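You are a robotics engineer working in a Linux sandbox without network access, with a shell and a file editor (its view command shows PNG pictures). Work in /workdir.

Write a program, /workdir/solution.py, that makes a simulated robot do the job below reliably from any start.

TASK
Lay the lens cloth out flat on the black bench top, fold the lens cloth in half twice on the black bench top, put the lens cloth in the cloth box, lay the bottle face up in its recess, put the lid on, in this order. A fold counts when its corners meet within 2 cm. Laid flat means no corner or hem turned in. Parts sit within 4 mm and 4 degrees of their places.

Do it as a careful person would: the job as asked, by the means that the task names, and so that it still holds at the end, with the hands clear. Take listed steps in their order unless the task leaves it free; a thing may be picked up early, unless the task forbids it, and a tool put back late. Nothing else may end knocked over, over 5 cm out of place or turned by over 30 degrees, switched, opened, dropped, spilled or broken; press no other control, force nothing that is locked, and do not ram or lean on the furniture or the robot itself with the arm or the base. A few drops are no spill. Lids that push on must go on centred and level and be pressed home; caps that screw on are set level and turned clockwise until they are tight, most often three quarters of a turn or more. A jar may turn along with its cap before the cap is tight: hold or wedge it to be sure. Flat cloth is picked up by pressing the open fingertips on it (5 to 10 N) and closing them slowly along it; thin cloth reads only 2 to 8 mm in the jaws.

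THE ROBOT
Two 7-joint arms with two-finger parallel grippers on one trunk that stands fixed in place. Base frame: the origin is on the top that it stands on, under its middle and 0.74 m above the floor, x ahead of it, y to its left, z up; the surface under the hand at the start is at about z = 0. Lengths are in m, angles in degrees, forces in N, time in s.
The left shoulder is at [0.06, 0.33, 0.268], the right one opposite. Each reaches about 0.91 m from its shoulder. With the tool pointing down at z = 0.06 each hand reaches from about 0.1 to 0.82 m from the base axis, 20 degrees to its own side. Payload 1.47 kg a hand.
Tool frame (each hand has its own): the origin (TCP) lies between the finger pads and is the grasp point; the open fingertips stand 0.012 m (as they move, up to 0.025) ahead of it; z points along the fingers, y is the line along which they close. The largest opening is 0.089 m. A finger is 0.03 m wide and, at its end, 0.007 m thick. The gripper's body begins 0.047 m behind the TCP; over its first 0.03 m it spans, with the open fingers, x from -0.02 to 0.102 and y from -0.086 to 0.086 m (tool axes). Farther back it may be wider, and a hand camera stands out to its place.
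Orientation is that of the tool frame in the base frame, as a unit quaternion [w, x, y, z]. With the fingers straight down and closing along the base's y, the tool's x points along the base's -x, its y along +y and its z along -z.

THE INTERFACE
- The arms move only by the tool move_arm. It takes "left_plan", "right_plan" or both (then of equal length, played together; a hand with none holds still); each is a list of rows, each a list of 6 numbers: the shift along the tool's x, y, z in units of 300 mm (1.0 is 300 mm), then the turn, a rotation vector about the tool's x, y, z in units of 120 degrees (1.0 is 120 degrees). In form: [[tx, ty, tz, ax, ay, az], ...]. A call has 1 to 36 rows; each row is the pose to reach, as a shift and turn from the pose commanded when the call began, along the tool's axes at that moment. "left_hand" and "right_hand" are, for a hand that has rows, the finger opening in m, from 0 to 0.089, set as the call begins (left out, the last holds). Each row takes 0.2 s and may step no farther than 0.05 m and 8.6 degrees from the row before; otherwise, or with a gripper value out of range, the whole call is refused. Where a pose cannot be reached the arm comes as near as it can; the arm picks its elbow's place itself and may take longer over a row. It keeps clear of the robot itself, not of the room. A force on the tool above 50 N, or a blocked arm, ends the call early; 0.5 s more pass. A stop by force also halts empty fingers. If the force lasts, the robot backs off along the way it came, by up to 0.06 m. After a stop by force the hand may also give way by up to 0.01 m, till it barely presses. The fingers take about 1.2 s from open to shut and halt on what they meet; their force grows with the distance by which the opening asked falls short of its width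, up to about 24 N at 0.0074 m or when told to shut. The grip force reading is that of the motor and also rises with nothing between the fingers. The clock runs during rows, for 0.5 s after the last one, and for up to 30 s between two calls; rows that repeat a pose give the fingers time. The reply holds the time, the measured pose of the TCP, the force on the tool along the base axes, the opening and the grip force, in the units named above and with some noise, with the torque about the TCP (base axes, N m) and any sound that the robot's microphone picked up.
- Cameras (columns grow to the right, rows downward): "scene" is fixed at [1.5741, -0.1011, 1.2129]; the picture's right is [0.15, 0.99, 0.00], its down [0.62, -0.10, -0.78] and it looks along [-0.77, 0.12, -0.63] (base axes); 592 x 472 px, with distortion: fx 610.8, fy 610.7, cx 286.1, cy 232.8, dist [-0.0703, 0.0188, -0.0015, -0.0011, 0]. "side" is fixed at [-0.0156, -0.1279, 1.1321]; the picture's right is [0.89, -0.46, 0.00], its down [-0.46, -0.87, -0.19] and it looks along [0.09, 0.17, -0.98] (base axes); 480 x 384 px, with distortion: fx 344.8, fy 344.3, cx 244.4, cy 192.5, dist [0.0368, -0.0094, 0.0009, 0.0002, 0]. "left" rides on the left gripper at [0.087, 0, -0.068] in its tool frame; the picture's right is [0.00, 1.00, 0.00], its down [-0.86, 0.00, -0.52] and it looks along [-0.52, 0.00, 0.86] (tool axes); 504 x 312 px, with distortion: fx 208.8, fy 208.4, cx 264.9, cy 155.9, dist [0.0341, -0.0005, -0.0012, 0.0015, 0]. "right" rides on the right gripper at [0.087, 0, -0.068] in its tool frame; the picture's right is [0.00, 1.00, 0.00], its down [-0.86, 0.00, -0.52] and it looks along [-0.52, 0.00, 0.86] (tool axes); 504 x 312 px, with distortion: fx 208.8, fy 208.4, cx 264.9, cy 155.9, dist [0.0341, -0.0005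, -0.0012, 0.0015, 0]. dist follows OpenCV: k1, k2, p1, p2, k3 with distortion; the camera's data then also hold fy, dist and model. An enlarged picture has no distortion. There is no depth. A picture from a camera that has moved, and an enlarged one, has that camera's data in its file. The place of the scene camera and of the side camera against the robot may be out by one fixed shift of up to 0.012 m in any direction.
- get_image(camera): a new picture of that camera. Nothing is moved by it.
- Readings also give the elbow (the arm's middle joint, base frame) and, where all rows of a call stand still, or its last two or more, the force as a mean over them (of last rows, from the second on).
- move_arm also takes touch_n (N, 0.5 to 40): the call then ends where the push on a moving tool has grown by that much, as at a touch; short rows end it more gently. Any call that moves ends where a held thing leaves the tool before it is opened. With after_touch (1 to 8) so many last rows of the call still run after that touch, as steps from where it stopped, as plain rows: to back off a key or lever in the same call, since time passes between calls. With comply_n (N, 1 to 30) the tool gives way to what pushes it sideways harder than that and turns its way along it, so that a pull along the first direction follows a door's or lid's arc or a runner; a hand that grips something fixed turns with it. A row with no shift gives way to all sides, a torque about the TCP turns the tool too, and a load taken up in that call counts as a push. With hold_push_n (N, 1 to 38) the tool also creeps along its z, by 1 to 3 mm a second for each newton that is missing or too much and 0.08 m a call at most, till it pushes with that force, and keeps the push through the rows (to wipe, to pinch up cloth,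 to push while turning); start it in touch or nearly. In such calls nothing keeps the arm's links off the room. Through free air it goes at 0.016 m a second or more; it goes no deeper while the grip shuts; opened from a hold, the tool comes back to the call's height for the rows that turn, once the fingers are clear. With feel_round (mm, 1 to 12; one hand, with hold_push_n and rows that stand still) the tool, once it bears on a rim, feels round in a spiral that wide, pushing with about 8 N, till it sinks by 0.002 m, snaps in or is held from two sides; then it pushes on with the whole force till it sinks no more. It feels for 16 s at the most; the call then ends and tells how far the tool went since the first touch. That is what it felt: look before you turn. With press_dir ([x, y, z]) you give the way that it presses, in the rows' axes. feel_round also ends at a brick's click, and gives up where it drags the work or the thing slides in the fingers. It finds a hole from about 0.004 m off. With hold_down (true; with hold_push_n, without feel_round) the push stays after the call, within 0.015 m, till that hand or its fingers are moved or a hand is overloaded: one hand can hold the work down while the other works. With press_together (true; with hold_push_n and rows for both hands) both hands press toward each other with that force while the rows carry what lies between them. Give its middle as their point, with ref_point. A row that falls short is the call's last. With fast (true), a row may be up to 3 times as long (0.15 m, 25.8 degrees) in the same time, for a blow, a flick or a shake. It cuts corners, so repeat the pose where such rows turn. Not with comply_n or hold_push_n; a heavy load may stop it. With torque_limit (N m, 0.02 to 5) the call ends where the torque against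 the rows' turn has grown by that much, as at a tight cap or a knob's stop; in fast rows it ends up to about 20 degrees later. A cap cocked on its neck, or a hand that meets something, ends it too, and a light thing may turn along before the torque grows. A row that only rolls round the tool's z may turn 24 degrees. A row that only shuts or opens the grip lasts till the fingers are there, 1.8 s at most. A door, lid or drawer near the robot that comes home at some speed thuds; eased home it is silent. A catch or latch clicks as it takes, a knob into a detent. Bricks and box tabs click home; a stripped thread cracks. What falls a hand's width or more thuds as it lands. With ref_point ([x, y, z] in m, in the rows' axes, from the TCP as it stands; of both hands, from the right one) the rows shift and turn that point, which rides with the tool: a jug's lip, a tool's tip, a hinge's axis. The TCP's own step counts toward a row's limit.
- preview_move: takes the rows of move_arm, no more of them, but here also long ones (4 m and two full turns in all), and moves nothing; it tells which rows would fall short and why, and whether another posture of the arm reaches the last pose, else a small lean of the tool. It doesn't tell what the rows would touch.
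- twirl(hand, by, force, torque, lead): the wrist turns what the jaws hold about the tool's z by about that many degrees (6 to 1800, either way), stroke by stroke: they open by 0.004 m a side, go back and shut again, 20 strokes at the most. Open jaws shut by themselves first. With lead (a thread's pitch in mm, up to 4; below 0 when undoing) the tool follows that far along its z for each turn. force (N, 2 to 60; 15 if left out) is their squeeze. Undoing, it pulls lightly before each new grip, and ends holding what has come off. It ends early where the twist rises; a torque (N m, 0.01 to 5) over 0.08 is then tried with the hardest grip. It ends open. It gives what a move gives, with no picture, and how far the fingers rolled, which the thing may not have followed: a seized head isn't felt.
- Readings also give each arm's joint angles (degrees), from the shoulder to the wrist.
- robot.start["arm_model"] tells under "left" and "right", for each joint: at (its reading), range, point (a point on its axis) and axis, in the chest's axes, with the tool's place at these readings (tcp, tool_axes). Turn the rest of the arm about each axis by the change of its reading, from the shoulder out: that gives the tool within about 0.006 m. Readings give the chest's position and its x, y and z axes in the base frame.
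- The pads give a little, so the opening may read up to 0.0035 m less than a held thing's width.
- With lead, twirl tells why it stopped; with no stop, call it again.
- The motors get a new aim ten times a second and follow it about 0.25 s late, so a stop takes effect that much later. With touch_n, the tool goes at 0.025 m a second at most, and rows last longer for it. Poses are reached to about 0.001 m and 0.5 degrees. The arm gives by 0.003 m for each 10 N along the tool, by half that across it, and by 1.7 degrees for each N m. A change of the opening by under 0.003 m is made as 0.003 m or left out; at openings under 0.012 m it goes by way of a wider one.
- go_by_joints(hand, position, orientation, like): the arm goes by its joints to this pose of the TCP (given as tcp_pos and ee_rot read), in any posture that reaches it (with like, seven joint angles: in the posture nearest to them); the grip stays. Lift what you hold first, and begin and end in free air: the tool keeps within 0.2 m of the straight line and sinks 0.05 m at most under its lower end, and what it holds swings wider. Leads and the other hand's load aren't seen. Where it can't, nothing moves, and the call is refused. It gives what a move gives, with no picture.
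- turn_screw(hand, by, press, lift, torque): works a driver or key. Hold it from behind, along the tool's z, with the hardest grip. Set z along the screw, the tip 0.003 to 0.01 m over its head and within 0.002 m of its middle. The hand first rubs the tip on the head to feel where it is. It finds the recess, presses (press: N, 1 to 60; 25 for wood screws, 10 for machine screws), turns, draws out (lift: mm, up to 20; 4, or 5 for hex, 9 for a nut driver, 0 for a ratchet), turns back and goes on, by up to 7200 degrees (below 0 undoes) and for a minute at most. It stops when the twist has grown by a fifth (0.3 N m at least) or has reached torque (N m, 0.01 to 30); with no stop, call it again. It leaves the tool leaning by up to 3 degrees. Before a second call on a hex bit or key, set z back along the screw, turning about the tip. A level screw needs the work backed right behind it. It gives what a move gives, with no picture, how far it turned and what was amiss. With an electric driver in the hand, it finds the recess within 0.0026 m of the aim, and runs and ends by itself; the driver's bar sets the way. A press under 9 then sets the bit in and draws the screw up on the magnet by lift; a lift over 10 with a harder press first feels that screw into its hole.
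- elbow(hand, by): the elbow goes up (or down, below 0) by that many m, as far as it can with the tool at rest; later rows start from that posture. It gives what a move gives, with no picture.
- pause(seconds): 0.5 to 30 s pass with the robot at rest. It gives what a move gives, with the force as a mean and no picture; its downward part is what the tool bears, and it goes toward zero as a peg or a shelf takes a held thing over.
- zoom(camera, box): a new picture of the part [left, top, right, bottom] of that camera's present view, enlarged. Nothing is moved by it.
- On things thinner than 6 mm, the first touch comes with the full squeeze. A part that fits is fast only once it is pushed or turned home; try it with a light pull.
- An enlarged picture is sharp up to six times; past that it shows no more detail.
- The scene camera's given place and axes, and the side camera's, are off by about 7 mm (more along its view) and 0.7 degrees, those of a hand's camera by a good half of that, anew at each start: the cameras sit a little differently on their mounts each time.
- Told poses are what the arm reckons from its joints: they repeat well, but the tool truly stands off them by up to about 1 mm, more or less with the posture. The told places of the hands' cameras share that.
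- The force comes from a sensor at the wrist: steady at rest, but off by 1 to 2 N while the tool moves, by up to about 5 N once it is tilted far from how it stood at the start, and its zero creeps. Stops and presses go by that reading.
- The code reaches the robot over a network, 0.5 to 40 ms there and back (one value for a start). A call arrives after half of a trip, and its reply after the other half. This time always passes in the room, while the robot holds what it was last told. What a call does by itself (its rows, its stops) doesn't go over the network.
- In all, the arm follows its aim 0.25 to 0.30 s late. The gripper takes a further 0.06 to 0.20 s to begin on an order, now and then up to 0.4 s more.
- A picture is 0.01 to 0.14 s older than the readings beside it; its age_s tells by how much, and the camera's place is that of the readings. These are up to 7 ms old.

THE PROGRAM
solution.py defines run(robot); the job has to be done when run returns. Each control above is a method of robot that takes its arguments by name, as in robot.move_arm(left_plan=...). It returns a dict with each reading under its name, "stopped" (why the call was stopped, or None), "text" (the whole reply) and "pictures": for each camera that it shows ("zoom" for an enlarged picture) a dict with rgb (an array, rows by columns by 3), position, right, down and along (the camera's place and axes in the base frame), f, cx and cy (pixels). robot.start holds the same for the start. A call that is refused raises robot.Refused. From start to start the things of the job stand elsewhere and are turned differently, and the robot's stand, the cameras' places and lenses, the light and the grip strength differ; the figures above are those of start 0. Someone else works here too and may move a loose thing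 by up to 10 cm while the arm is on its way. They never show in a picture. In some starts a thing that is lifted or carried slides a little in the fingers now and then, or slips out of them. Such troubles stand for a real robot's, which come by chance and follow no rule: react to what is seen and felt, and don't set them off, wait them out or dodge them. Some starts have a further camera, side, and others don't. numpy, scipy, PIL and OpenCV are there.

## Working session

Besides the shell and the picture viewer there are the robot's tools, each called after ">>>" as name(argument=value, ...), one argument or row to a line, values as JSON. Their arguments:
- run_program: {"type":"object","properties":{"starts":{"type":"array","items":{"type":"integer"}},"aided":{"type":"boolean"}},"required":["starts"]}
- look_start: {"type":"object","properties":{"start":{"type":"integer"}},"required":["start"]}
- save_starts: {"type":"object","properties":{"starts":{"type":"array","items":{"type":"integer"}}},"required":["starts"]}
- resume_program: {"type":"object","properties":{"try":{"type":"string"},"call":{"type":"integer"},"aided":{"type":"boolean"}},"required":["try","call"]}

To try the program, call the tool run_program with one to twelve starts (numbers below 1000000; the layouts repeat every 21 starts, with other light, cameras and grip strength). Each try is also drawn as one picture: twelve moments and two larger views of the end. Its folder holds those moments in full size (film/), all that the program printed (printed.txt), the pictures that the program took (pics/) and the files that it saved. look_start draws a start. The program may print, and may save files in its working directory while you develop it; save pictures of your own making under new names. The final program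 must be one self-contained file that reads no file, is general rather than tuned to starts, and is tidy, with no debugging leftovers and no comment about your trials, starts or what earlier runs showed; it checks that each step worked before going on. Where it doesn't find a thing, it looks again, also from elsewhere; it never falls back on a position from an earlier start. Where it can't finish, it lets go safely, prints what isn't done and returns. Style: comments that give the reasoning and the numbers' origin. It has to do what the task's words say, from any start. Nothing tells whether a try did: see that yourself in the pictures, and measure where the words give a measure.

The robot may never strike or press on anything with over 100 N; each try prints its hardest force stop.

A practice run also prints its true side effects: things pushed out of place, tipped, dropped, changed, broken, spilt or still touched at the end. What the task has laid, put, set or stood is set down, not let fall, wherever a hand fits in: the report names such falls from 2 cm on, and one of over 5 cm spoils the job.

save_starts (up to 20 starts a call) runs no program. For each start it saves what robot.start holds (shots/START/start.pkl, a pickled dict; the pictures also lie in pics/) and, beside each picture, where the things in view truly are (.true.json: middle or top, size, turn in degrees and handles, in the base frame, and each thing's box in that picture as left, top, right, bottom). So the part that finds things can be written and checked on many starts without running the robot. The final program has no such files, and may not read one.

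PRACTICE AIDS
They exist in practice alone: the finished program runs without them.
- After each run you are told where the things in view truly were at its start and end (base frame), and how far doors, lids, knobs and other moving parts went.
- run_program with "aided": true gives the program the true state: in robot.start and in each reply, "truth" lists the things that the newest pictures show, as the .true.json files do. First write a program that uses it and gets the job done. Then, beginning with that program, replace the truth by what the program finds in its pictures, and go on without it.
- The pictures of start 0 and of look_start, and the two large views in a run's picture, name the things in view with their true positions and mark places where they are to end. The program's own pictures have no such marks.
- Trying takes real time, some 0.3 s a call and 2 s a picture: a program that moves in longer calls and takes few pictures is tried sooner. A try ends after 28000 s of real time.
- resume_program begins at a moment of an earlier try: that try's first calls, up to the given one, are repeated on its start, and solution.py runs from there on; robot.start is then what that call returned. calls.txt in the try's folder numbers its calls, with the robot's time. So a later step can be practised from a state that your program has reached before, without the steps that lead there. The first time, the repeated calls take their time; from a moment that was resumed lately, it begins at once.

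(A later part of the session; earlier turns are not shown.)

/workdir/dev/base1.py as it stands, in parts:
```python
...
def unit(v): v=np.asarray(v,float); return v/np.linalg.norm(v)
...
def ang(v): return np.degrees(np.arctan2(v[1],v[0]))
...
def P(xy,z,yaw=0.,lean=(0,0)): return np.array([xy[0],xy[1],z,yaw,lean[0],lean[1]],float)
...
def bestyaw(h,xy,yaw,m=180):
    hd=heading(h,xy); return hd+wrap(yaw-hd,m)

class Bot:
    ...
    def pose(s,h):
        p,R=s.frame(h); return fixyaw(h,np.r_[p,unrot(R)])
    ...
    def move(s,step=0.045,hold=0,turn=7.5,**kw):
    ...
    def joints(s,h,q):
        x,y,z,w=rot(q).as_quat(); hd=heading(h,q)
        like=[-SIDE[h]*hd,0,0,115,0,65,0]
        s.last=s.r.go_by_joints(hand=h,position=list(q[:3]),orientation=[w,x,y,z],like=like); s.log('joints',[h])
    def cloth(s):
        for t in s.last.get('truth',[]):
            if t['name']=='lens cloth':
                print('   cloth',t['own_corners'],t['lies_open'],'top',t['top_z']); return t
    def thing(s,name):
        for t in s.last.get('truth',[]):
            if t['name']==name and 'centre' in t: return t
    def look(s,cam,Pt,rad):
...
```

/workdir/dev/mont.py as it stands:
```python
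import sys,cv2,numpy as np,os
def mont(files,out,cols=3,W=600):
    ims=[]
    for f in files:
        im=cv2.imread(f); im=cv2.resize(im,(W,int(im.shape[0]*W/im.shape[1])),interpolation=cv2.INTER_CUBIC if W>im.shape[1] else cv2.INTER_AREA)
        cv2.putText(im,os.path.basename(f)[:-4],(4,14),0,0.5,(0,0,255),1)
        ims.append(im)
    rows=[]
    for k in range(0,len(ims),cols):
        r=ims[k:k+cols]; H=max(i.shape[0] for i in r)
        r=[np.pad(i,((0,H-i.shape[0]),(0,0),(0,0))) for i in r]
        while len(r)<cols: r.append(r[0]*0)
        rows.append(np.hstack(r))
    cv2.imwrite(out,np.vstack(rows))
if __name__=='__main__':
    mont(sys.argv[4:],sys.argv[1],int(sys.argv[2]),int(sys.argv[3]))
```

>>> run_program(
  starts=[19,3,0],
  aided=true,
)

```text
start 19: the program ran to its end; ended at 45 s after 70 calls; force stops 1, the hardest at 61 N; side effects: none; picture: runs/006_start19/film.png
truly, at the start (base frame, m): lens cloth middle [0.311, 0.031, 0.017], its own corners [[0.355, -0.031, 0.001], [0.276, 0.034, 0.003], [0.219, 0.134, 0.001], [0.371, 0.099, 0.001]], 22% lying open; black bench top top [0.165, 0.03, 0.0], turned 90.0 degrees; cloth box top [0.343, 0.38, 0.004], turned 90.0 degrees; cleaner bottle middle [0.076, -0.133, 0.014], turned -148.0 degrees; box lid middle [0.282, -0.42, 0.019], turned 90.0 degrees; cloth box middle [0.305, 0.38, 0.025], turned 90.0 degrees
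truly, at the end (base frame, m): lens cloth middle [0.311, 0.031, 0.017], its own corners [[0.355, -0.031, 0.001], [0.276, 0.034, 0.003], [0.219, 0.134, 0.001], [0.371, 0.099, 0.001]], 22% lying open; black bench top top [0.165, 0.03, 0.0], turned 90.0 degrees; cloth box top [0.343, 0.38, 0.004], turned 90.0 degrees; cleaner bottle middle [0.076, -0.133, 0.014], turned -148.0 degrees; box lid middle [0.282, -0.42, 0.019], turned 90.0 degrees; cloth box middle [0.305, 0.38, 0.025], turned 90.0 degrees
topped in row 14 (right hand): the force on the tool passed its limit at 61 N (the readings are from after the stop) (hand on the other arm); the commanded pose is now the measured one']
[32 real 53] move3
     left [ 0.359  0.15   0.153  0.     0.23  13.326] F [0.6, -0.1, 0.3] w 0.0399 0.1 j [17, -21, 7, 152, 21, 45, 10]
     right [  0.359  -0.151   0.154  -0.231  -0.486 -13.325] F [0.4, 0.1, -0.3] w 0.0353 0.0 j [17, -21, 7, 153, 21, 44, 10]
   !! ['stops so far: 2, the hardest at 61 N']
[35 real 56] move13
     left [ 0.361  0.15   0.15  90.162 -0.243 -0.081] F [0.2, 0.3, 0.4] w 0.0399 0.1 j [-1, -19, 31, 147, 13, 49, 110]
     right [  0.36   -0.15    0.149 -89.838   0.324   0.163] F [0.0, 0.6, 0.1] w 0.0399 0.1 j [0, -19, 31, 147, 13, 50, 110]
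   !! ['stops so far: 2, the hardest at 61 N']
[38 real 58] move13
     left [ 0.361  0.054  0.148 90.324 -0.002  0.648] F [0.2, 0.1, 0.2] w 0.0399 0.0 j [0, -7, 41, 137, 7, 48, 126]
     right [  0.361  -0.054   0.148 -90.162   0.729  -0.568] F [0.0, -0.3, 0.4] w 0.0399 0.1 j [0, -7, 41, 136, 7, 48, 126]
   !! ['stops so far: 3, the hardest at 61 N', 'stopped in row 12 (left hand): the arm was blocked (hand on the other arm); the commanded pose is now the measured one']
[39 real 60] move3
     left [ 0.359  0.15   0.151 90.324  0.081 -0.081] F [0.3, 0.2, -0.2] w 0.0399 0.1 j [-1, -20, 31, 147, 13, 50, 110]
     right [  0.36   -0.15    0.151 -90.162   0.162   0.162] F [0.0, -0.2, 0.2] w 0.0399 0.1 j [0, -19, 31, 147, 13, 50, 110]
   !! ['stops so far: 3, the hardest at 61 N']
[40 real 61] move3
     left [ 0.36   0.15   0.15  89.837 -0.142 14.632] F [0.6, 0.2, 0.5] w 0.0399 0.2 j [3, -22, 20, 153, 30, 45, 92]
     right [  0.361  -0.15    0.15  -89.918  -0.314 -14.783] F [0.5, -0.5, -0.1] w 0.0399 0.0 j [4, -22, 20, 153, 30, 45, 92]
   !! ['stops so far: 3, the hardest at 61 N']
[44 real 66] move14
     left [ 0.363  0.028  0.148 90.246  0.206 17.659] F [1.2, 20.0, -0.8] w 0.0399 0.0 j [7, -9, 32, 142, 31, 37, 107]
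     right [  0.362  -0.027   0.148 -90.164   0.056 -17.646] F [-0.3, -20.6, 0.5] w 0.0399 0.0 j [8, -9, 32, 142, 31, 37, 107]
   !! ['stops so far: 3, the hardest at 61 N']
[45 real 68] move3
     left [ 0.357  0.142  0.157 89.837  0.18  12.501] F [0.2, -0.1, -0.5] w 0.0399 0.0 j [3, -22, 23, 151, 27, 47, 96]
     right [  0.358  -0.142   0.157 -89.592   0.045 -12.51 ] F [0.6, -0.1, -0.1] w 0.0399 0.0 j [3, -22, 22, 151, 27, 47, 96]
   !! ['stops so far: 3, the hardest at 61 N']
1798273857.0448937

start 3: the program ran to its end; ended at 44 s after 70 calls; force stops 1, the hardest at 61 N; side effects: none; picture: runs/006_start3/film.png
truly, at the start (base frame, m): lens cloth middle [0.309, -0.167, 0.02], its own corners [[0.348, -0.232, 0.001], [0.278, -0.173, 0.011], [0.236, -0.047, 0.001], [0.305, -0.158, 0.071]], 19% lying open; black bench top top [0.165, -0.17, 0.0], turned 90.0 degrees; cloth box top [0.343, 0.18, 0.004], turned 90.0 degrees; cleaner bottle middle [0.108, -0.567, 0.014], turned 136.0 degrees; box lid middle [0.371, -0.488, 0.019], turned -172.0 degrees; cloth box middle [0.305, 0.18, 0.025], turned 90.0 degrees; red tape gun middle [0.302, -1.043, 0.029], turned -175.0 degrees
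truly, at the end (base frame, m): lens cloth middle [0.309, -0.167, 0.02], its own corners [[0.348, -0.232, 0.001], [0.278, -0.173, 0.011], [0.236, -0.047, 0.001], [0.305, -0.158, 0.071]], 19% lying open; black bench top top [0.165, -0.17, 0.0], turned 90.0 degrees; cloth box top [0.343, 0.18, 0.004], turned 90.0 degrees; cleaner bottle middle [0.108, -0.567, 0.014], turned 136.0 degrees; box lid middle [0.371, -0.488, 0.019], turned -172.0 degrees; cloth box middle [0.305, 0.18, 0.025], turned 90.0 degrees
ardest at 61 N', 'stopped in row 14 (left hand): the force on the tool passed its limit at 61 N (the readings are from after the stop) (hand on the other arm); the commanded pose is now the measured one']
[31 real 55] move3
     left [ 0.36   0.15   0.152  0.346 -0.041 13.553] F [-0.6, -0.1, 0.2] w 0.0328 0.1 j [17, -21, 8, 153, 22, 44, 9]
     right [  0.359  -0.151   0.152   0.      0.23  -13.667] F [-0.2, 0.0, -0.7] w 0.04 0.1 j [17, -21, 7, 153, 22, 44, 9]
   !! ['stops so far: 2, the hardest at 61 N']
[35 real 57] move13
     left [ 0.36   0.149  0.15  89.838 -0.325 -0.324] F [0.0, 0.0, 0.0] w 0.04 0.1 j [-1, -20, 32, 147, 13, 49, 110]
     right [  0.361  -0.149   0.151 -90.162   0.      0.162] F [0.0, -0.1, -0.2] w 0.04 0.1 j [-1, -19, 31, 147, 13, 50, 110]
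   !! ['stops so far: 2, the hardest at 61 N']
[38 real 60] move13
     left [ 0.362  0.053  0.147 90.324  0.563  1.541] F [-0.3, 0.8, 0.4] w 0.04 0.1 j [0, -7, 41, 137, 8, 47, 125]
     right [  0.362  -0.053   0.147 -90.486   0.238  -1.217] F [0.2, -0.4, 0.0] w 0.04 0.1 j [0, -7, 41, 137, 8, 47, 126]
   !! ['stops so far: 3, the hardest at 61 N', 'stopped in row 12 (left hand): the arm was blocked (hand on the other arm); the commanded pose is now the measured one']
[39 real 62] move3
     left [ 0.359  0.151  0.15  90.162  0.001 -0.486] F [-0.2, -0.1, 0.0] w 0.04 0.1 j [-1, -20, 32, 147, 13, 50, 110]
     right [  0.359  -0.151   0.151 -90.081   0.      0.162] F [-0.2, 0.0, -0.1] w 0.04 0.1 j [-1, -20, 31, 147, 13, 50, 110]
   !! ['stops so far: 3, the hardest at 61 N']
[40 real 64] move3
     left [ 0.36   0.15   0.151 89.673 -0.12  14.954] F [-0.5, -0.2, 0.3] w 0.04 0.0 j [3, -22, 21, 153, 30, 46, 92]
     right [  0.36   -0.15    0.15  -90.     -0.    -14.451] F [0.1, 0.1, -0.1] w 0.04 0.1 j [3, -22, 21, 152, 29, 46, 93]
   !! ['stops so far: 3, the hardest at 61 N']
[43 real 66] move13
     left [ 0.363  0.027  0.148 90.41   0.343 17.82 ] F [-0.5, 19.5, -0.2] w 0.04 0.0 j [7, -9, 33, 142, 31, 37, 106]
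     right [  0.363  -0.027   0.15  -90.41    0.017 -17.979] F [-0.2, -19.3, 0.5] w 0.04 0.1 j [7, -9, 32, 142, 31, 37, 106]
   !! ['stops so far: 3, the hardest at 61 N']
[44 real 68] move3
     left [ 0.357  0.143  0.158 89.837 -0.145 12.179] F [-0.5, -0.2, 0.4] w 0.04 0.0 j [3, -23, 23, 151, 27, 47, 97]
     right [  0.358  -0.142   0.157 -89.674  -0.127 -12.341] F [-0.1, 0.3, 0.1] w 0.04 0.1 j [3, -22, 23, 151, 27, 47, 96]
   !! ['stops so far: 3, the hardest at 61 N']
1798273861.2565858

start 0: the program ran to its end; ended at 45 s after 70 calls; force stops 1, the hardest at 62 N; side effects: none; picture: runs/006_start0/film.png
truly, at the start (base frame, m): lens cloth middle [0.198, 0.12, 0.018], its own corners [[0.213, 0.042, 0.001], [0.172, 0.126, 0.001], [0.149, 0.259, 0.001], [0.158, 0.145, 0.028]], 19% lying open; black bench top top [0.165, 0.13, 0.0], turned 90.0 degrees; cloth box top [0.343, 0.48, 0.004], turned 90.0 degrees; cleaner bottle middle [0.095, -0.173, 0.014], turned 38.0 degrees; box lid middle [0.348, -0.169, 0.019], turned 165.0 degrees; cloth box middle [0.305, 0.48, 0.025], turned 90.0 degrees
truly, at the end (base frame, m): lens cloth middle [0.198, 0.12, 0.018], its own corners [[0.213, 0.042, 0.001], [0.172, 0.126, 0.001], [0.149, 0.259, 0.001], [0.158, 0.145, 0.028]], 19% lying open; black bench top top [0.165, 0.13, 0.0], turned 90.0 degrees; cloth box top [0.343, 0.48, 0.004], turned 90.0 degrees; cleaner bottle middle [0.095, -0.173, 0.014], turned 38.0 degrees; box lid middle [0.348, -0.169, 0.019], turned 165.0 degrees; cloth box middle [0.305, 0.48, 0.025], turned 90.0 degrees
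 at 62 N', 'stopped in row 14 (left hand): the force on the tool passed its limit at 62 N (the readings are from after the stop) (hand on the other arm); the commanded pose is now the measured one']
[32 real 49] move3
     left [ 0.36   0.151  0.153  0.231 -0.141 12.971] F [0.0, 0.3, -0.3] w 0.0336 0.0 j [18, -21, 7, 152, 20, 44, 10]
     right [  0.36   -0.15    0.153  -0.577  -0.067 -13.212] F [0.0, -0.4, 0.2] w 0.04 0.1 j [17, -21, 8, 152, 21, 44, 10]
   !! ['stops so far: 2, the hardest at 62 N']
[35 real 51] move13
     left [ 0.36   0.15   0.15  89.919 -0.162  0.324] F [0.1, -0.1, 0.0] w 0.0396 0.0 j [0, -19, 30, 147, 13, 49, 110]
     right [  0.36   -0.15    0.15  -90.     -0.      0.162] F [-0.4, -0.1, 0.3] w 0.04 0.0 j [-1, -19, 31, 147, 13, 50, 110]
   !! ['stops so far: 2, the hardest at 62 N']
[38 real 54] move13
     left [ 0.361  0.054  0.148 90.162 -0.001  0.486] F [0.1, 0.9, 0.3] w 0.0396 0.0 j [0, -7, 41, 137, 7, 48, 127]
     right [  0.361  -0.055   0.148 -90.162   0.08   -0.567] F [-0.3, -1.1, 0.2] w 0.04 0.0 j [0, -7, 41, 137, 7, 48, 126]
   !! ['stops so far: 3, the hardest at 62 N', 'stopped in row 12 (left hand): the arm was blocked (hand on the other arm); the commanded pose is now the measured one']
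[39 real 56] move3
     left [ 0.359  0.151  0.15  90.162 -0.081 -0.243] F [-0.2, 0.1, 0.0] w 0.0396 0.0 j [0, -19, 31, 147, 12, 50, 111]
     right [  0.359  -0.151   0.151 -90.162   0.163   0.324] F [-0.3, -0.4, 0.4] w 0.04 0.0 j [-1, -19, 31, 147, 13, 50, 110]
   !! ['stops so far: 3, the hardest at 62 N']
[40 real 57] move3
     left [ 0.361  0.15   0.151 90.163  0.06  14.873] F [0.1, 0.1, 0.0] w 0.0396 0.1 j [4, -22, 20, 152, 30, 46, 93]
     right [  0.36   -0.15    0.15  -90.082  -0.173 -14.782] F [0.5, 0.1, 0.2] w 0.04 0.0 j [3, -22, 20, 153, 30, 45, 92]
   !! ['stops so far: 3, the hardest at 62 N']
[44 real 60] move14
     left [ 0.362  0.027  0.148 90.246  0.205 18.139] F [0.9, 20.6, -0.8] w 0.0396 0.0 j [8, -9, 31, 143, 31, 37, 106]
     right [  0.362  -0.027   0.149 -90.082  -0.094 -17.979] F [-1.1, -21.2, 0.7] w 0.04 0.0 j [8, -9, 32, 143, 31, 37, 106]
   !! ['stops so far: 3, the hardest at 62 N']
[45 real 61] move3
     left [ 0.357  0.143  0.158 89.674  0.034 12.018] F [-0.1, 0.0, -0.5] w 0.0396 0.2 j [4, -22, 22, 151, 26, 47, 97]
     right [  0.358  -0.142   0.157 -89.674   0.117 -12.421] F [-0.2, -0.5, 0.0] w 0.04 0.0 j [3, -22, 22, 151, 27, 47, 96]
   !! ['stops so far: 3, the hardest at 62 N']
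1798273852.022964
```

```bash
cd /workdir; grep -v "stops so far: ., the hardest at .* N'\]" runs/006_start19/printed.txt | cut -c1-260 | head -110; head -12 runs/006_start3/printed.txt; head -12 runs/006_start0/printed.txt; python3 dev/mont.py tmp/a.png 4 480 runs/006_start19/pics/*_zoom.png
```

```text
[0 real 0] start
     left [   0.383    0.259    0.305 -180.       0.       0.   ] F [0.0, 0.0, 0.0] w 0.0889 0.2 j [69, -42, -40, 129, -26, 85, -141]
     right [  0.377  -0.104   0.349 180.     -0.115  -0.   ] F [0.0, 0.0, 0.0] w 0.0889 0.1 j [50, -17, -12, 114, -3, 82, -141]
1798273789.4108682
[4 real 3] joints
     right [ 0.36  -0.25   0.3   15.061  0.045 -0.341] F [0.1, 0.0, 0.1] w 0.0889 0.0 j [14, -33, 0, 135, 0, 78, 0]
[7 real 5] joints
     left [  0.36    0.25    0.299 -15.061  -0.03   -0.227] F [-0.1, -0.1, 0.2] w 0.0889 0.0 j [14, -33, 0, 135, 0, 78, 0]
left (0.21, 0.2) 0 every row is in reach
left (0.21, 0.2) 20 every row is in reach
left (0.21, 0.25) 0 left hand would fall short: row 1 (row 1: joint 4 at its end (1 is at the shoulder); short by 0.007 m and 0.0 degrees; another posture of the arm reaches the last pose)
left (0.21, 0.25) 20 every row is in reach
left (0.22, 0.3) 0 left hand would fall short: row 1 (row 1: joint 2, 4 at its end (1 is at the shoulder); short by 0.011 m and 1.0 degrees; another posture of the arm reaches the last pose)
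left (0.22, 0.3) 20 every row is in reach
[10 real 11] move9
     right [  0.299  -0.599   0.301 -45.028   0.088   0.212] F [0.1, -0.3, -0.1] w 0.0889 0.1 j [-15, -26, -26, 127, -12, 77, 8]
left (0.3, -0.3) 0 every row is in reach
left (0.3, -0.3) 20 every row is in reach
left (0.3, -0.35) 0 every row is in reach
left (0.3, -0.35) 20 every row is in reach
left (0.3, -0.4) 0 left hand would fall short: row 2 (row 2: the arm is stretched; short by 0.053 m and 5.0 degrees; no clear posture reaches the last pose from here; it does with the tool turned by [-28.0, -9.0, 0.0] d
left (0.3, -0.4) 20 every row is in reach
left (0.3, -0.45) 0 left hand would fall short: row 2 (row 2: the arm is stretched; short by 0.11 m and 8.0 degrees; no clear posture reaches the last pose from here)
left (0.3, -0.45) 20 left hand would fall short: row 2 (row 2: the arm is stretched; short by 0.017 m and 1.0 degrees; no clear posture reaches the last pose from here; it does with the tool turned by [-29.0, -9.0, 0.0] d
left (0.06, 0.5) 0 left hand would fall short: row 3 (row 3: joint 2, 4 at its end (1 is at the shoulder); short by 0.145 m and 32.0 degrees; another posture of the arm reaches the last pose)
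left (0.06, 0.5) 20 every row is in reach
left (0.0, 0.48) 0 left hand would fall short: row 2, 3 (row 2: the arm would meet the robot's body; short by 0.073 m and 18.0 degrees; another posture of the arm reaches the last pose)
left (0.0, 0.48) 20 left hand would fall short: row 2, 3 (row 2: the arm would meet the robot's body; short by 0.084 m and 21.0 degrees; another posture of the arm reaches the last pose)
[14 real 21] move9
     left [  0.36    0.249   0.3   -14.705  -0.198   0.257] F [0.1, 0.0, 0.6] w 0.0889 0.1 j [14, -33, 0, 135, 0, 78, 0]
     right [ 0.36  -0.251  0.3   14.705  0.099  0.128] F [0.4, -0.2, -0.1] w 0.0889 0.0 j [13, -33, 1, 135, 0, 78, 0]
right (0.21, -0.15) 0 every row is in reach
right (0.21, -0.15) 20 every row is in reach
right (0.21, -0.2) 0 every row is in reach
right (0.21, -0.2) 20 every row is in reach
right (0.21, -0.25) 0 right hand would fall short: row 1 (row 1: joint 4 at its end (1 is at the shoulder); short by 0.008 m and 0.0 degrees; another posture of the arm reaches the last pose)
right (0.21, -0.25) 20 every row is in reach
right (0.22, -0.3) 0 right hand would fall short: row 1 (row 1: joint 4 at its end (1 is at the shoulder); short by 0.02 m and 0.0 degrees; another posture of the arm reaches the last pose)
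right (0.22, -0.3) 20 every row is in reach
right (0.15, -0.15) 0 every row is in reach
right (0.15, -0.15) 20 every row is in reach
right (0.1, -0.15) 0 every row is in reach
right (0.1, -0.15) 20 every row is in reach
[17 real 28] move8
     left [ 0.301  0.6    0.3   44.667  0.193 -0.168] F [0.3, 0.3, 0.2] w 0.0889 0.1 j [-14, -26, -27, 127, -12, 76, 8]
right (0.2, 0.1) 0 every row is in reach
right (0.2, 0.1) 20 every row is in reach
right (0.2, 0.15) 0 every row is in reach
right (0.2, 0.15) 20 every row is in reach
right (0.2, 0.2) 0 every row is in reach
right (0.2, 0.2) 20 every row is in reach
right (0.3, 0.3) 0 every row is in reach
right (0.3, 0.3) 20 every row is in reach
right (0.3, 0.35) 0 every row is in reach
right (0.3, 0.35) 20 every row is in reach
right (0.3, 0.4) 0 right hand would fall short: row 2 (row 2: the arm is stretched; short by 0.052 m and 5.0 degrees; no clear posture reaches the last pose from here; it does with the tool turned by [29.0, -9.0, 0.0] d
right (0.3, 0.4) 20 every row is in reach
right (0.3, 0.45) 0 right hand would fall short: row 2 (row 2: the arm is stretched; short by 0.107 m and 8.0 degrees; no clear posture reaches the last pose from here)
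right (0.3, 0.45) 20 right hand would fall short: row 2 (row 2: the arm is stretched; short by 0.014 m and 1.0 degrees; no clear posture reaches the last pose from here; it does with the tool turned by [29.0, -9.0, 0.0] d
right (0.06, -0.5) 0 right hand would fall short: row 3 (row 3: joint 2, 4 at its end (1 is at the shoulder); short by 0.138 m and 30.0 degrees; another posture of the arm reaches the last pose)
right (0.06, -0.5) 20 every row is in reach
right (0.0, -0.48) 0 right hand would fall short: row 2, 3 (row 2: the arm would meet the robot's body; short by 0.072 m and 18.0 degrees; another posture of the arm reaches the last pose)
right (0.0, -0.48) 20 right hand would fall short: row 2, 3 (row 2: the arm would meet the robot's body; short by 0.068 m and 18.0 degrees; another posture of the arm reaches the last pose)
[20 real 39] move8
     left [  0.361   0.252   0.301 -14.818   0.158   0.326] F [0.2, 0.1, 0.1] w 0.0889 0.0 j [13, -33, 0, 134, 0, 78, 0]
     right [ 0.36  -0.249  0.3   15.174 -0.47   0.053] F [0.1, -0.2, 0.2] w 0.0889 0.1 j [13, -33, 1, 135, 0, 77, 0]
[21 real 41] move5
     left [ 0.359  0.15   0.149 -0.344 -0.115 -0.229] F [0.1, 0.4, 0.4] w 0.0399 0.1 j [15, -17, 15, 148, 5, 49, 26]
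     right [ 0.359 -0.15   0.149  0.     0.344 -0.115] F [0.2, -0.4, 0.3] w 0.0403 0.1 j [15, -17, 15, 147, 6, 49, 26]
[24 real 45] move14
     left [0.364 0.069 0.142 1.719 1.222 2.539] F [1.0, 6.8, -0.6] w 0.0388 0.0 j [17, -7, 21, 139, 7, 46, 35]
     right [ 0.363 -0.066  0.142 -1.49   0.762 -3.103] F [0.1, -6.5, 0.4] w 0.0395 0.1 j [18, -7, 21, 139, 7, 45, 35]
   !! ['stops so far: 1', 'stopped in row 13 (left hand): the arm was blocked (hand on the other arm); the commanded pose is now the measured one']
[26 real 47] move2
     left [ 0.359  0.146  0.152  0.344 -0.226 -0.917] F [0.2, 0.2, 0.2] w 0.0399 0.1 j [14, -17, 16, 147, 5, 49, 27]
     right [ 0.36  -0.148  0.152 -0.     0.344  1.031] F [0.1, -0.2, 0.0] w 0.0403 0.1 j [14, -17, 16, 146, 5, 50, 27]
   !! ['stops so far: 1']
[27 real 48] move3
     left [ 0.361  0.15   0.151 -0.347  0.046 15.06 ] F [0.3, 0.1, 0.1] w 0.0399 0.1 j [18, -21, 5, 153, 23, 43, 7]
     right [  0.36   -0.151   0.15    0.116  -0.1   -14.932] F [0.5, -0.1, -0.3] w 0.0403 0.1 j [18, -21, 5, 153, 23, 43, 8]
   !! ['stops so far: 1']
[31 real 51] move14
     left [ 0.365  0.049  0.144  1.98   0.105 20.622] F [0.9, 2.6, 0.0] w 0.0395 0.1 j [24, -10, 13, 146, 33, 35, 13]
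     right [  0.365  -0.048   0.145  -1.63    0.059 -20.17 ] F [0.2, -3.8, -0.8] w 0.0399 0.0 j [24, -10, 13, 146, 32, 35, 13]
   !! ['stops so far: 2, the hardest at 61 N', 'stopped in row 14 (right hand): the force on the tool passed its limit at 61 N (the readings are from after the stop) (hand on the other arm); the commanded pose is now the measured one']
[32 real 53] move3
     left [ 0.359  0.15   0.153  0.     0.23  13.326] F [0.6, -0.1, 0.3] w 0.0399 0.1 j [17, -21, 7, 152, 21, 45, 10]
     right [  0.359  -0.151   0.154  -0.231  -0.486 -13.325] F [0.4, 0.1, -0.3] w 0.0353 0.0 j [17, -21, 7, 153, 21, 44, 10]
[35 real 56] move13
     left [ 0.361  0.15   0.15  90.162 -0.243 -0.081] F [0.2, 0.3, 0.4] w 0.0399 0.1 j [-1, -19, 31, 147, 13, 49, 110]
     right [  0.36   -0.15    0.149 -89.838   0.324   0.163] F [0.0, 0.6, 0.1] w 0.0399 0.1 j [0, -19, 31, 147, 13, 50, 110]
[38 real 58] move13
     left [ 0.361  0.054  0.148 90.324 -0.002  0.648] F [0.2, 0.1, 0.2] w 0.0399 0.0 j [0, -7, 41, 137, 7, 48, 126]
     right [  0.361  -0.054   0.148 -90.162   0.729  -0.568] F [0.0, -0.3, 0.4] w 0.0399 0.1 j [0, -7, 41, 136, 7, 48, 126]
   !! ['stops so far: 3, the hardest at 61 N', 'stopped in row 12 (left hand): the arm was blocked (hand on the other arm); the commanded pose is now the measured one']
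[39 real 60] move3
     left [ 0.359  0.15   0.151 90.324  0.081 -0.081] F [0.3, 0.2, -0.2] w 0.0399 0.1 j [-1, -20, 31, 147, 13, 50, 110]
     right [  0.36   -0.15    0.151 -90.162   0.162   0.162] F [0.0, -0.2, 0.2] w 0.0399 0.1 j [0, -19, 31, 147, 13, 50, 110]
[40 real 61] move3
     left [ 0.36   0.15   0.15  89.837 -0.142 14.632] F [0.6, 0.2, 0.5] w 0.0399 0.2 j [3, -22, 20, 153, 30, 45, 92]
     right [  0.361  -0.15    0.15  -89.918  -0.314 -14.783] F [0.5, -0.5, -0.1] w 0.0399 0.0 j [4, -22, 20, 153, 30, 45, 92]
[44 real 66] move14
     left [ 0.363  0.028  0.148 90.246  0.206 17.659] F [1.2, 20.0, -0.8] w 0.0399 0.0 j [7, -9, 32, 142, 31, 37, 107]
     right [  0.362  -0.027   0.148 -90.164   0.056 -17.646] F [-0.3, -20.6, 0.5] w 0.0399 0.0 j [8, -9, 32, 142, 31, 37, 107]
[45 real 68] move3
     left [ 0.357  0.142  0.157 89.837  0.18  12.501] F [0.2, -0.1, -0.5] w 0.0399 0.0 j [3, -22, 23, 151, 27, 47, 96]
     right [  0.358  -0.142   0.157 -89.592   0.045 -12.51 ] F [0.6, -0.1, -0.1] w 0.0399 0.0 j [3, -22, 22, 151, 27, 47, 96]
1798273857.0448937
[0 real 0] start
     left [   0.388   -0.052    0.34  -179.885    0.       0.   ] F [0.0, 0.0, 0.0] w 0.0889 0.1 j [44, 5, 5, 92, 0, 82, -130]
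     right [   0.068   -0.731    0.268 -180.115    0.       0.115] F [0.0, 0.0, 0.0] w 0.0889 0.0 j [-86, -14, -1, 125, 0, 69, 91]
1798273792.8106594
[3 real 3] joints
     right [ 0.359 -0.249  0.3   15.401 -0.114 -0.015] F [0.0, 0.2, -0.1] w 0.0889 0.0 j [14, -33, 0, 135, 0, 78, 0]
[6 real 5] joints
     left [  0.36    0.25    0.3   -14.932  -0.242  -0.084] F [0.1, 0.0, 0.1] w 0.0889 0.1 j [13, -33, 1, 135, 0, 77, 0]
left (0.21, 0.2) 0 every row is in reach
left (0.21, 0.2) 20 every row is in reach
left (0.21, 0.25) 0 left hand would fall short: row 1 (row 1: joint 4 at its end (1 is at the shoulder); short by 0.008 m and 0.0 degrees; another posture of the arm reaches the last pose)
left (0.21, 0.25) 20 every row is in reach
[0 real 0] start
     left [  0.435   0.471   0.311 180.      0.115  -0.   ] F [0.0, 0.0, 0.0] w 0.0888 0.1 j [-64, -19, 37, 118, 12, 77, 148]
     right [  0.389   0.05    0.31  180.      0.      0.   ] F [0.0, 0.0, 0.0] w 0.0888 0.0 j [44, 4, 4, 98, 0, 77, -130]
1798273790.647701
[3 real 3] joints
     right [ 0.36  -0.25   0.3   14.932 -0.227 -0.03 ] F [0.2, -0.1, -0.2] w 0.0888 0.0 j [14, -33, 0, 135, 0, 77, 0]
[7 real 6] joints
     left [  0.36    0.25    0.3   -14.932  -0.212   0.143] F [0.1, 0.2, 0.1] w 0.0888 0.1 j [13, -33, 0, 135, 0, 78, 0]
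left (0.21, 0.2) 0 every row is in reach
left (0.21, 0.2) 20 every row is in reach
left (0.21, 0.25) 0 left hand would fall short: row 1 (row 1: joint 4 at its end (1 is at the shoulder); short by 0.008 m and 0.0 degrees; another posture of the arm reaches the last pose)
left (0.21, 0.25) 20 every row is in reach
```

View /workdir/tmp/a.png

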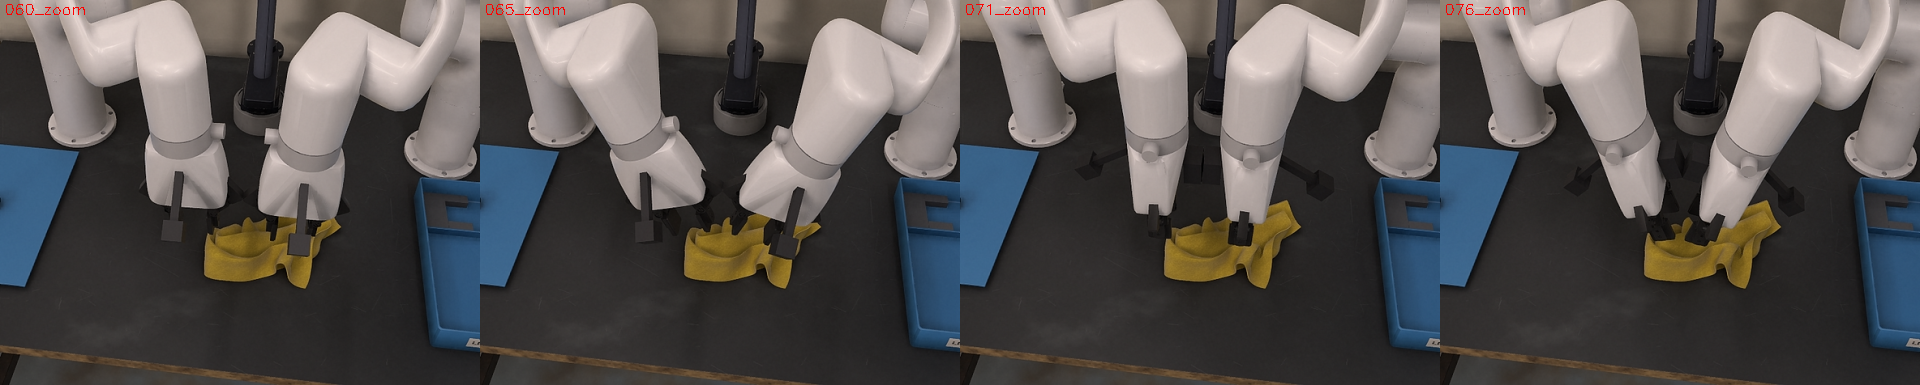

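```bash
cd /workdir; cat >> dev/base1.py <<'EOF'

def project(pic,X):
    d=(np.asarray(X,float)-pic['position'])@np.array([pic['right'],pic['down'],pic['along']]).T
    z=np.maximum(d[...,2],1e-6); x=d[...,0]/z; y=d[...,1]/z
    if 'dist' in pic:
        k1,k2,p1,p2,k3=pic['dist']; r2=np.minimum(x*x+y*y,4); g=1+r2*(k1+r2*(k2+r2*k3))
        x,y=x*g+2*p1*x*y+p2*(r2+2*x*x), y*g+p1*(r2+2*y*y)+2*p2*x*y
    return np.stack([pic['cx']+pic['f']*x,pic['cy']+pic.get('fy',pic['f'])*y],-1)
def ortho(pic,x0,x1,y0,y1,z=0.,res=0.001):
    X,Y=np.meshgrid(np.arange(x0,x1,res),np.arange(y0,y1,res),indexing='ij')
    uv=project(pic,np.stack([X,Y,X*0+z],-1)).astype(np.float32)
    return cv2.remap(pic['rgb'],uv[...,0],uv[...,1],cv2.INTER_LINEAR)
def snap(b,name,cam,c=(0.33,0.0,0.0),rad=0.3):
    pic=b.look(cam,c,rad); t=b.cloth()
    im=pic['rgb'].copy()
    if t:
        for i,u in enumerate(project(pic,t['own_corners'])):
            cv2.putText(im,str(i),(int(u[0])+3,int(u[1])),0,0.5,(255,0,0),1); cv2.circle(im,(int(u[0]),int(u[1])),2,(255,0,0),-1)
    b.k=getattr(b,'k',0)+1
    cv2.imwrite('s%02d_%s.png'%(b.k,name),im[:,:,::-1])
def pinch(b,h,xy,yaw,w=0.04,push=6,lean=(0,0),z0=0.07):
    yaw=bestyaw(h,xy,yaw)
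    b.move(**{h:[P(xy,z0,yaw,lean),P(xy,0.03,yaw,lean)],h+'_hand':w})
    b.move(**{h:b.pose(h)},hold=1,hold_push_n=push)
    b.move(**{h:b.pose(h),h+'_hand':0.0},hold_push_n=push)
    return b.last[h+'_gripper_width']
EOF
cat dev/base1.py - > solution.py <<'EOF'
def run(robot):
    b=Bot(robot)
    t=b.cloth(); m=np.array(t['centre'][:2]); yb=b.thing('cloth box')['centre'][1]-0.35
    b.joints('right',P((0.36,-0.25),0.3,15))
    b.joints('left',P((0.36,0.33),0.3,0))
    y0=min(yb,0.05)
    b.move(right=P(m,0.12,0),fast=True)
    pinch(b,'right',m,0,w=0.05)
    b.move(right=[P(m,0.1,0),P((0.33,y0+0.16),0.42,0)]); snap(b,'hang','scene',(0.33,y0+0.16,0.22),0.28)
    b.move(right=[P((0.33,y0+0.16),0.33,0),P((0.33,y0-0.14),0.08,0),P((0.33,y0-0.19),0.08,0)])
    b.move(left=P((0.33,y0+0.2),0.28,0,(25,0)),fast=True)
    snap(b,'trail1','left',(0.33,y0,0),0.22)
    cs=np.array(b.cloth()['own_corners'])[:,:2]; hp=b.pose('right')[:2]
    d=np.linalg.norm(cs-hp,axis=1); A=cs[np.argmax(d)]; L=d.max(); u=unit(hp-A)
    g=A+0.012*u
    pinch(b,'left',g,ang(u)+90,w=0.04)
    snap(b,'pinch','left',(*g,0),0.06)
    yl=b.pose('left')[3]
    s=(L-0.01)/2
    b.move(left=P((0.47,y0+s),0.36,0),right=P((0.47,y0-s),0.36,0))
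    snap(b,'span','scene',(0.47,y0,0.22),0.28)
    b.move(left=[P((0.47,y0+s),0.28,0),P((0.26,y0+s),0.06,0),P((0.22,y0+s),0.06,0)],right=[P((0.47,y0-s),0.28,0),P((0.26,y0-s),0.06,0),P((0.22,y0-s),0.06,0)])
    b.move(right=P((0.22,y0-s),0.06,0),right_hand=0.04)
    b.move(right=[P((0.22,y0-s),0.12,0),P((0.36,y0-0.1),0.3,0,(25,0))],fast=True)
    snap(b,'trail2','right',(0.33,y0,0),0.22)
    b.move(right=P((0.36,-0.35),0.3,0),fast=True)
    b.move(left=P((0.33,y0-0.15),0.48,-30)); snap(b,'hang2','scene',(0.33,y0-0.15,0.26),0.28)
    b.move(left=[P((0.33,y0-0.15),0.44,-30),P((0.33,y0+0.2),0.12,-30),P((0.33,y0+0.25),0.12,-30)])
    b.move(right=P((0.33,y0-0.15),0.28,0,(25,0)),fast=True)
    snap(b,'trail3','right',(0.33,y0,0),0.22)
EOF
```

```text
(no output)
```

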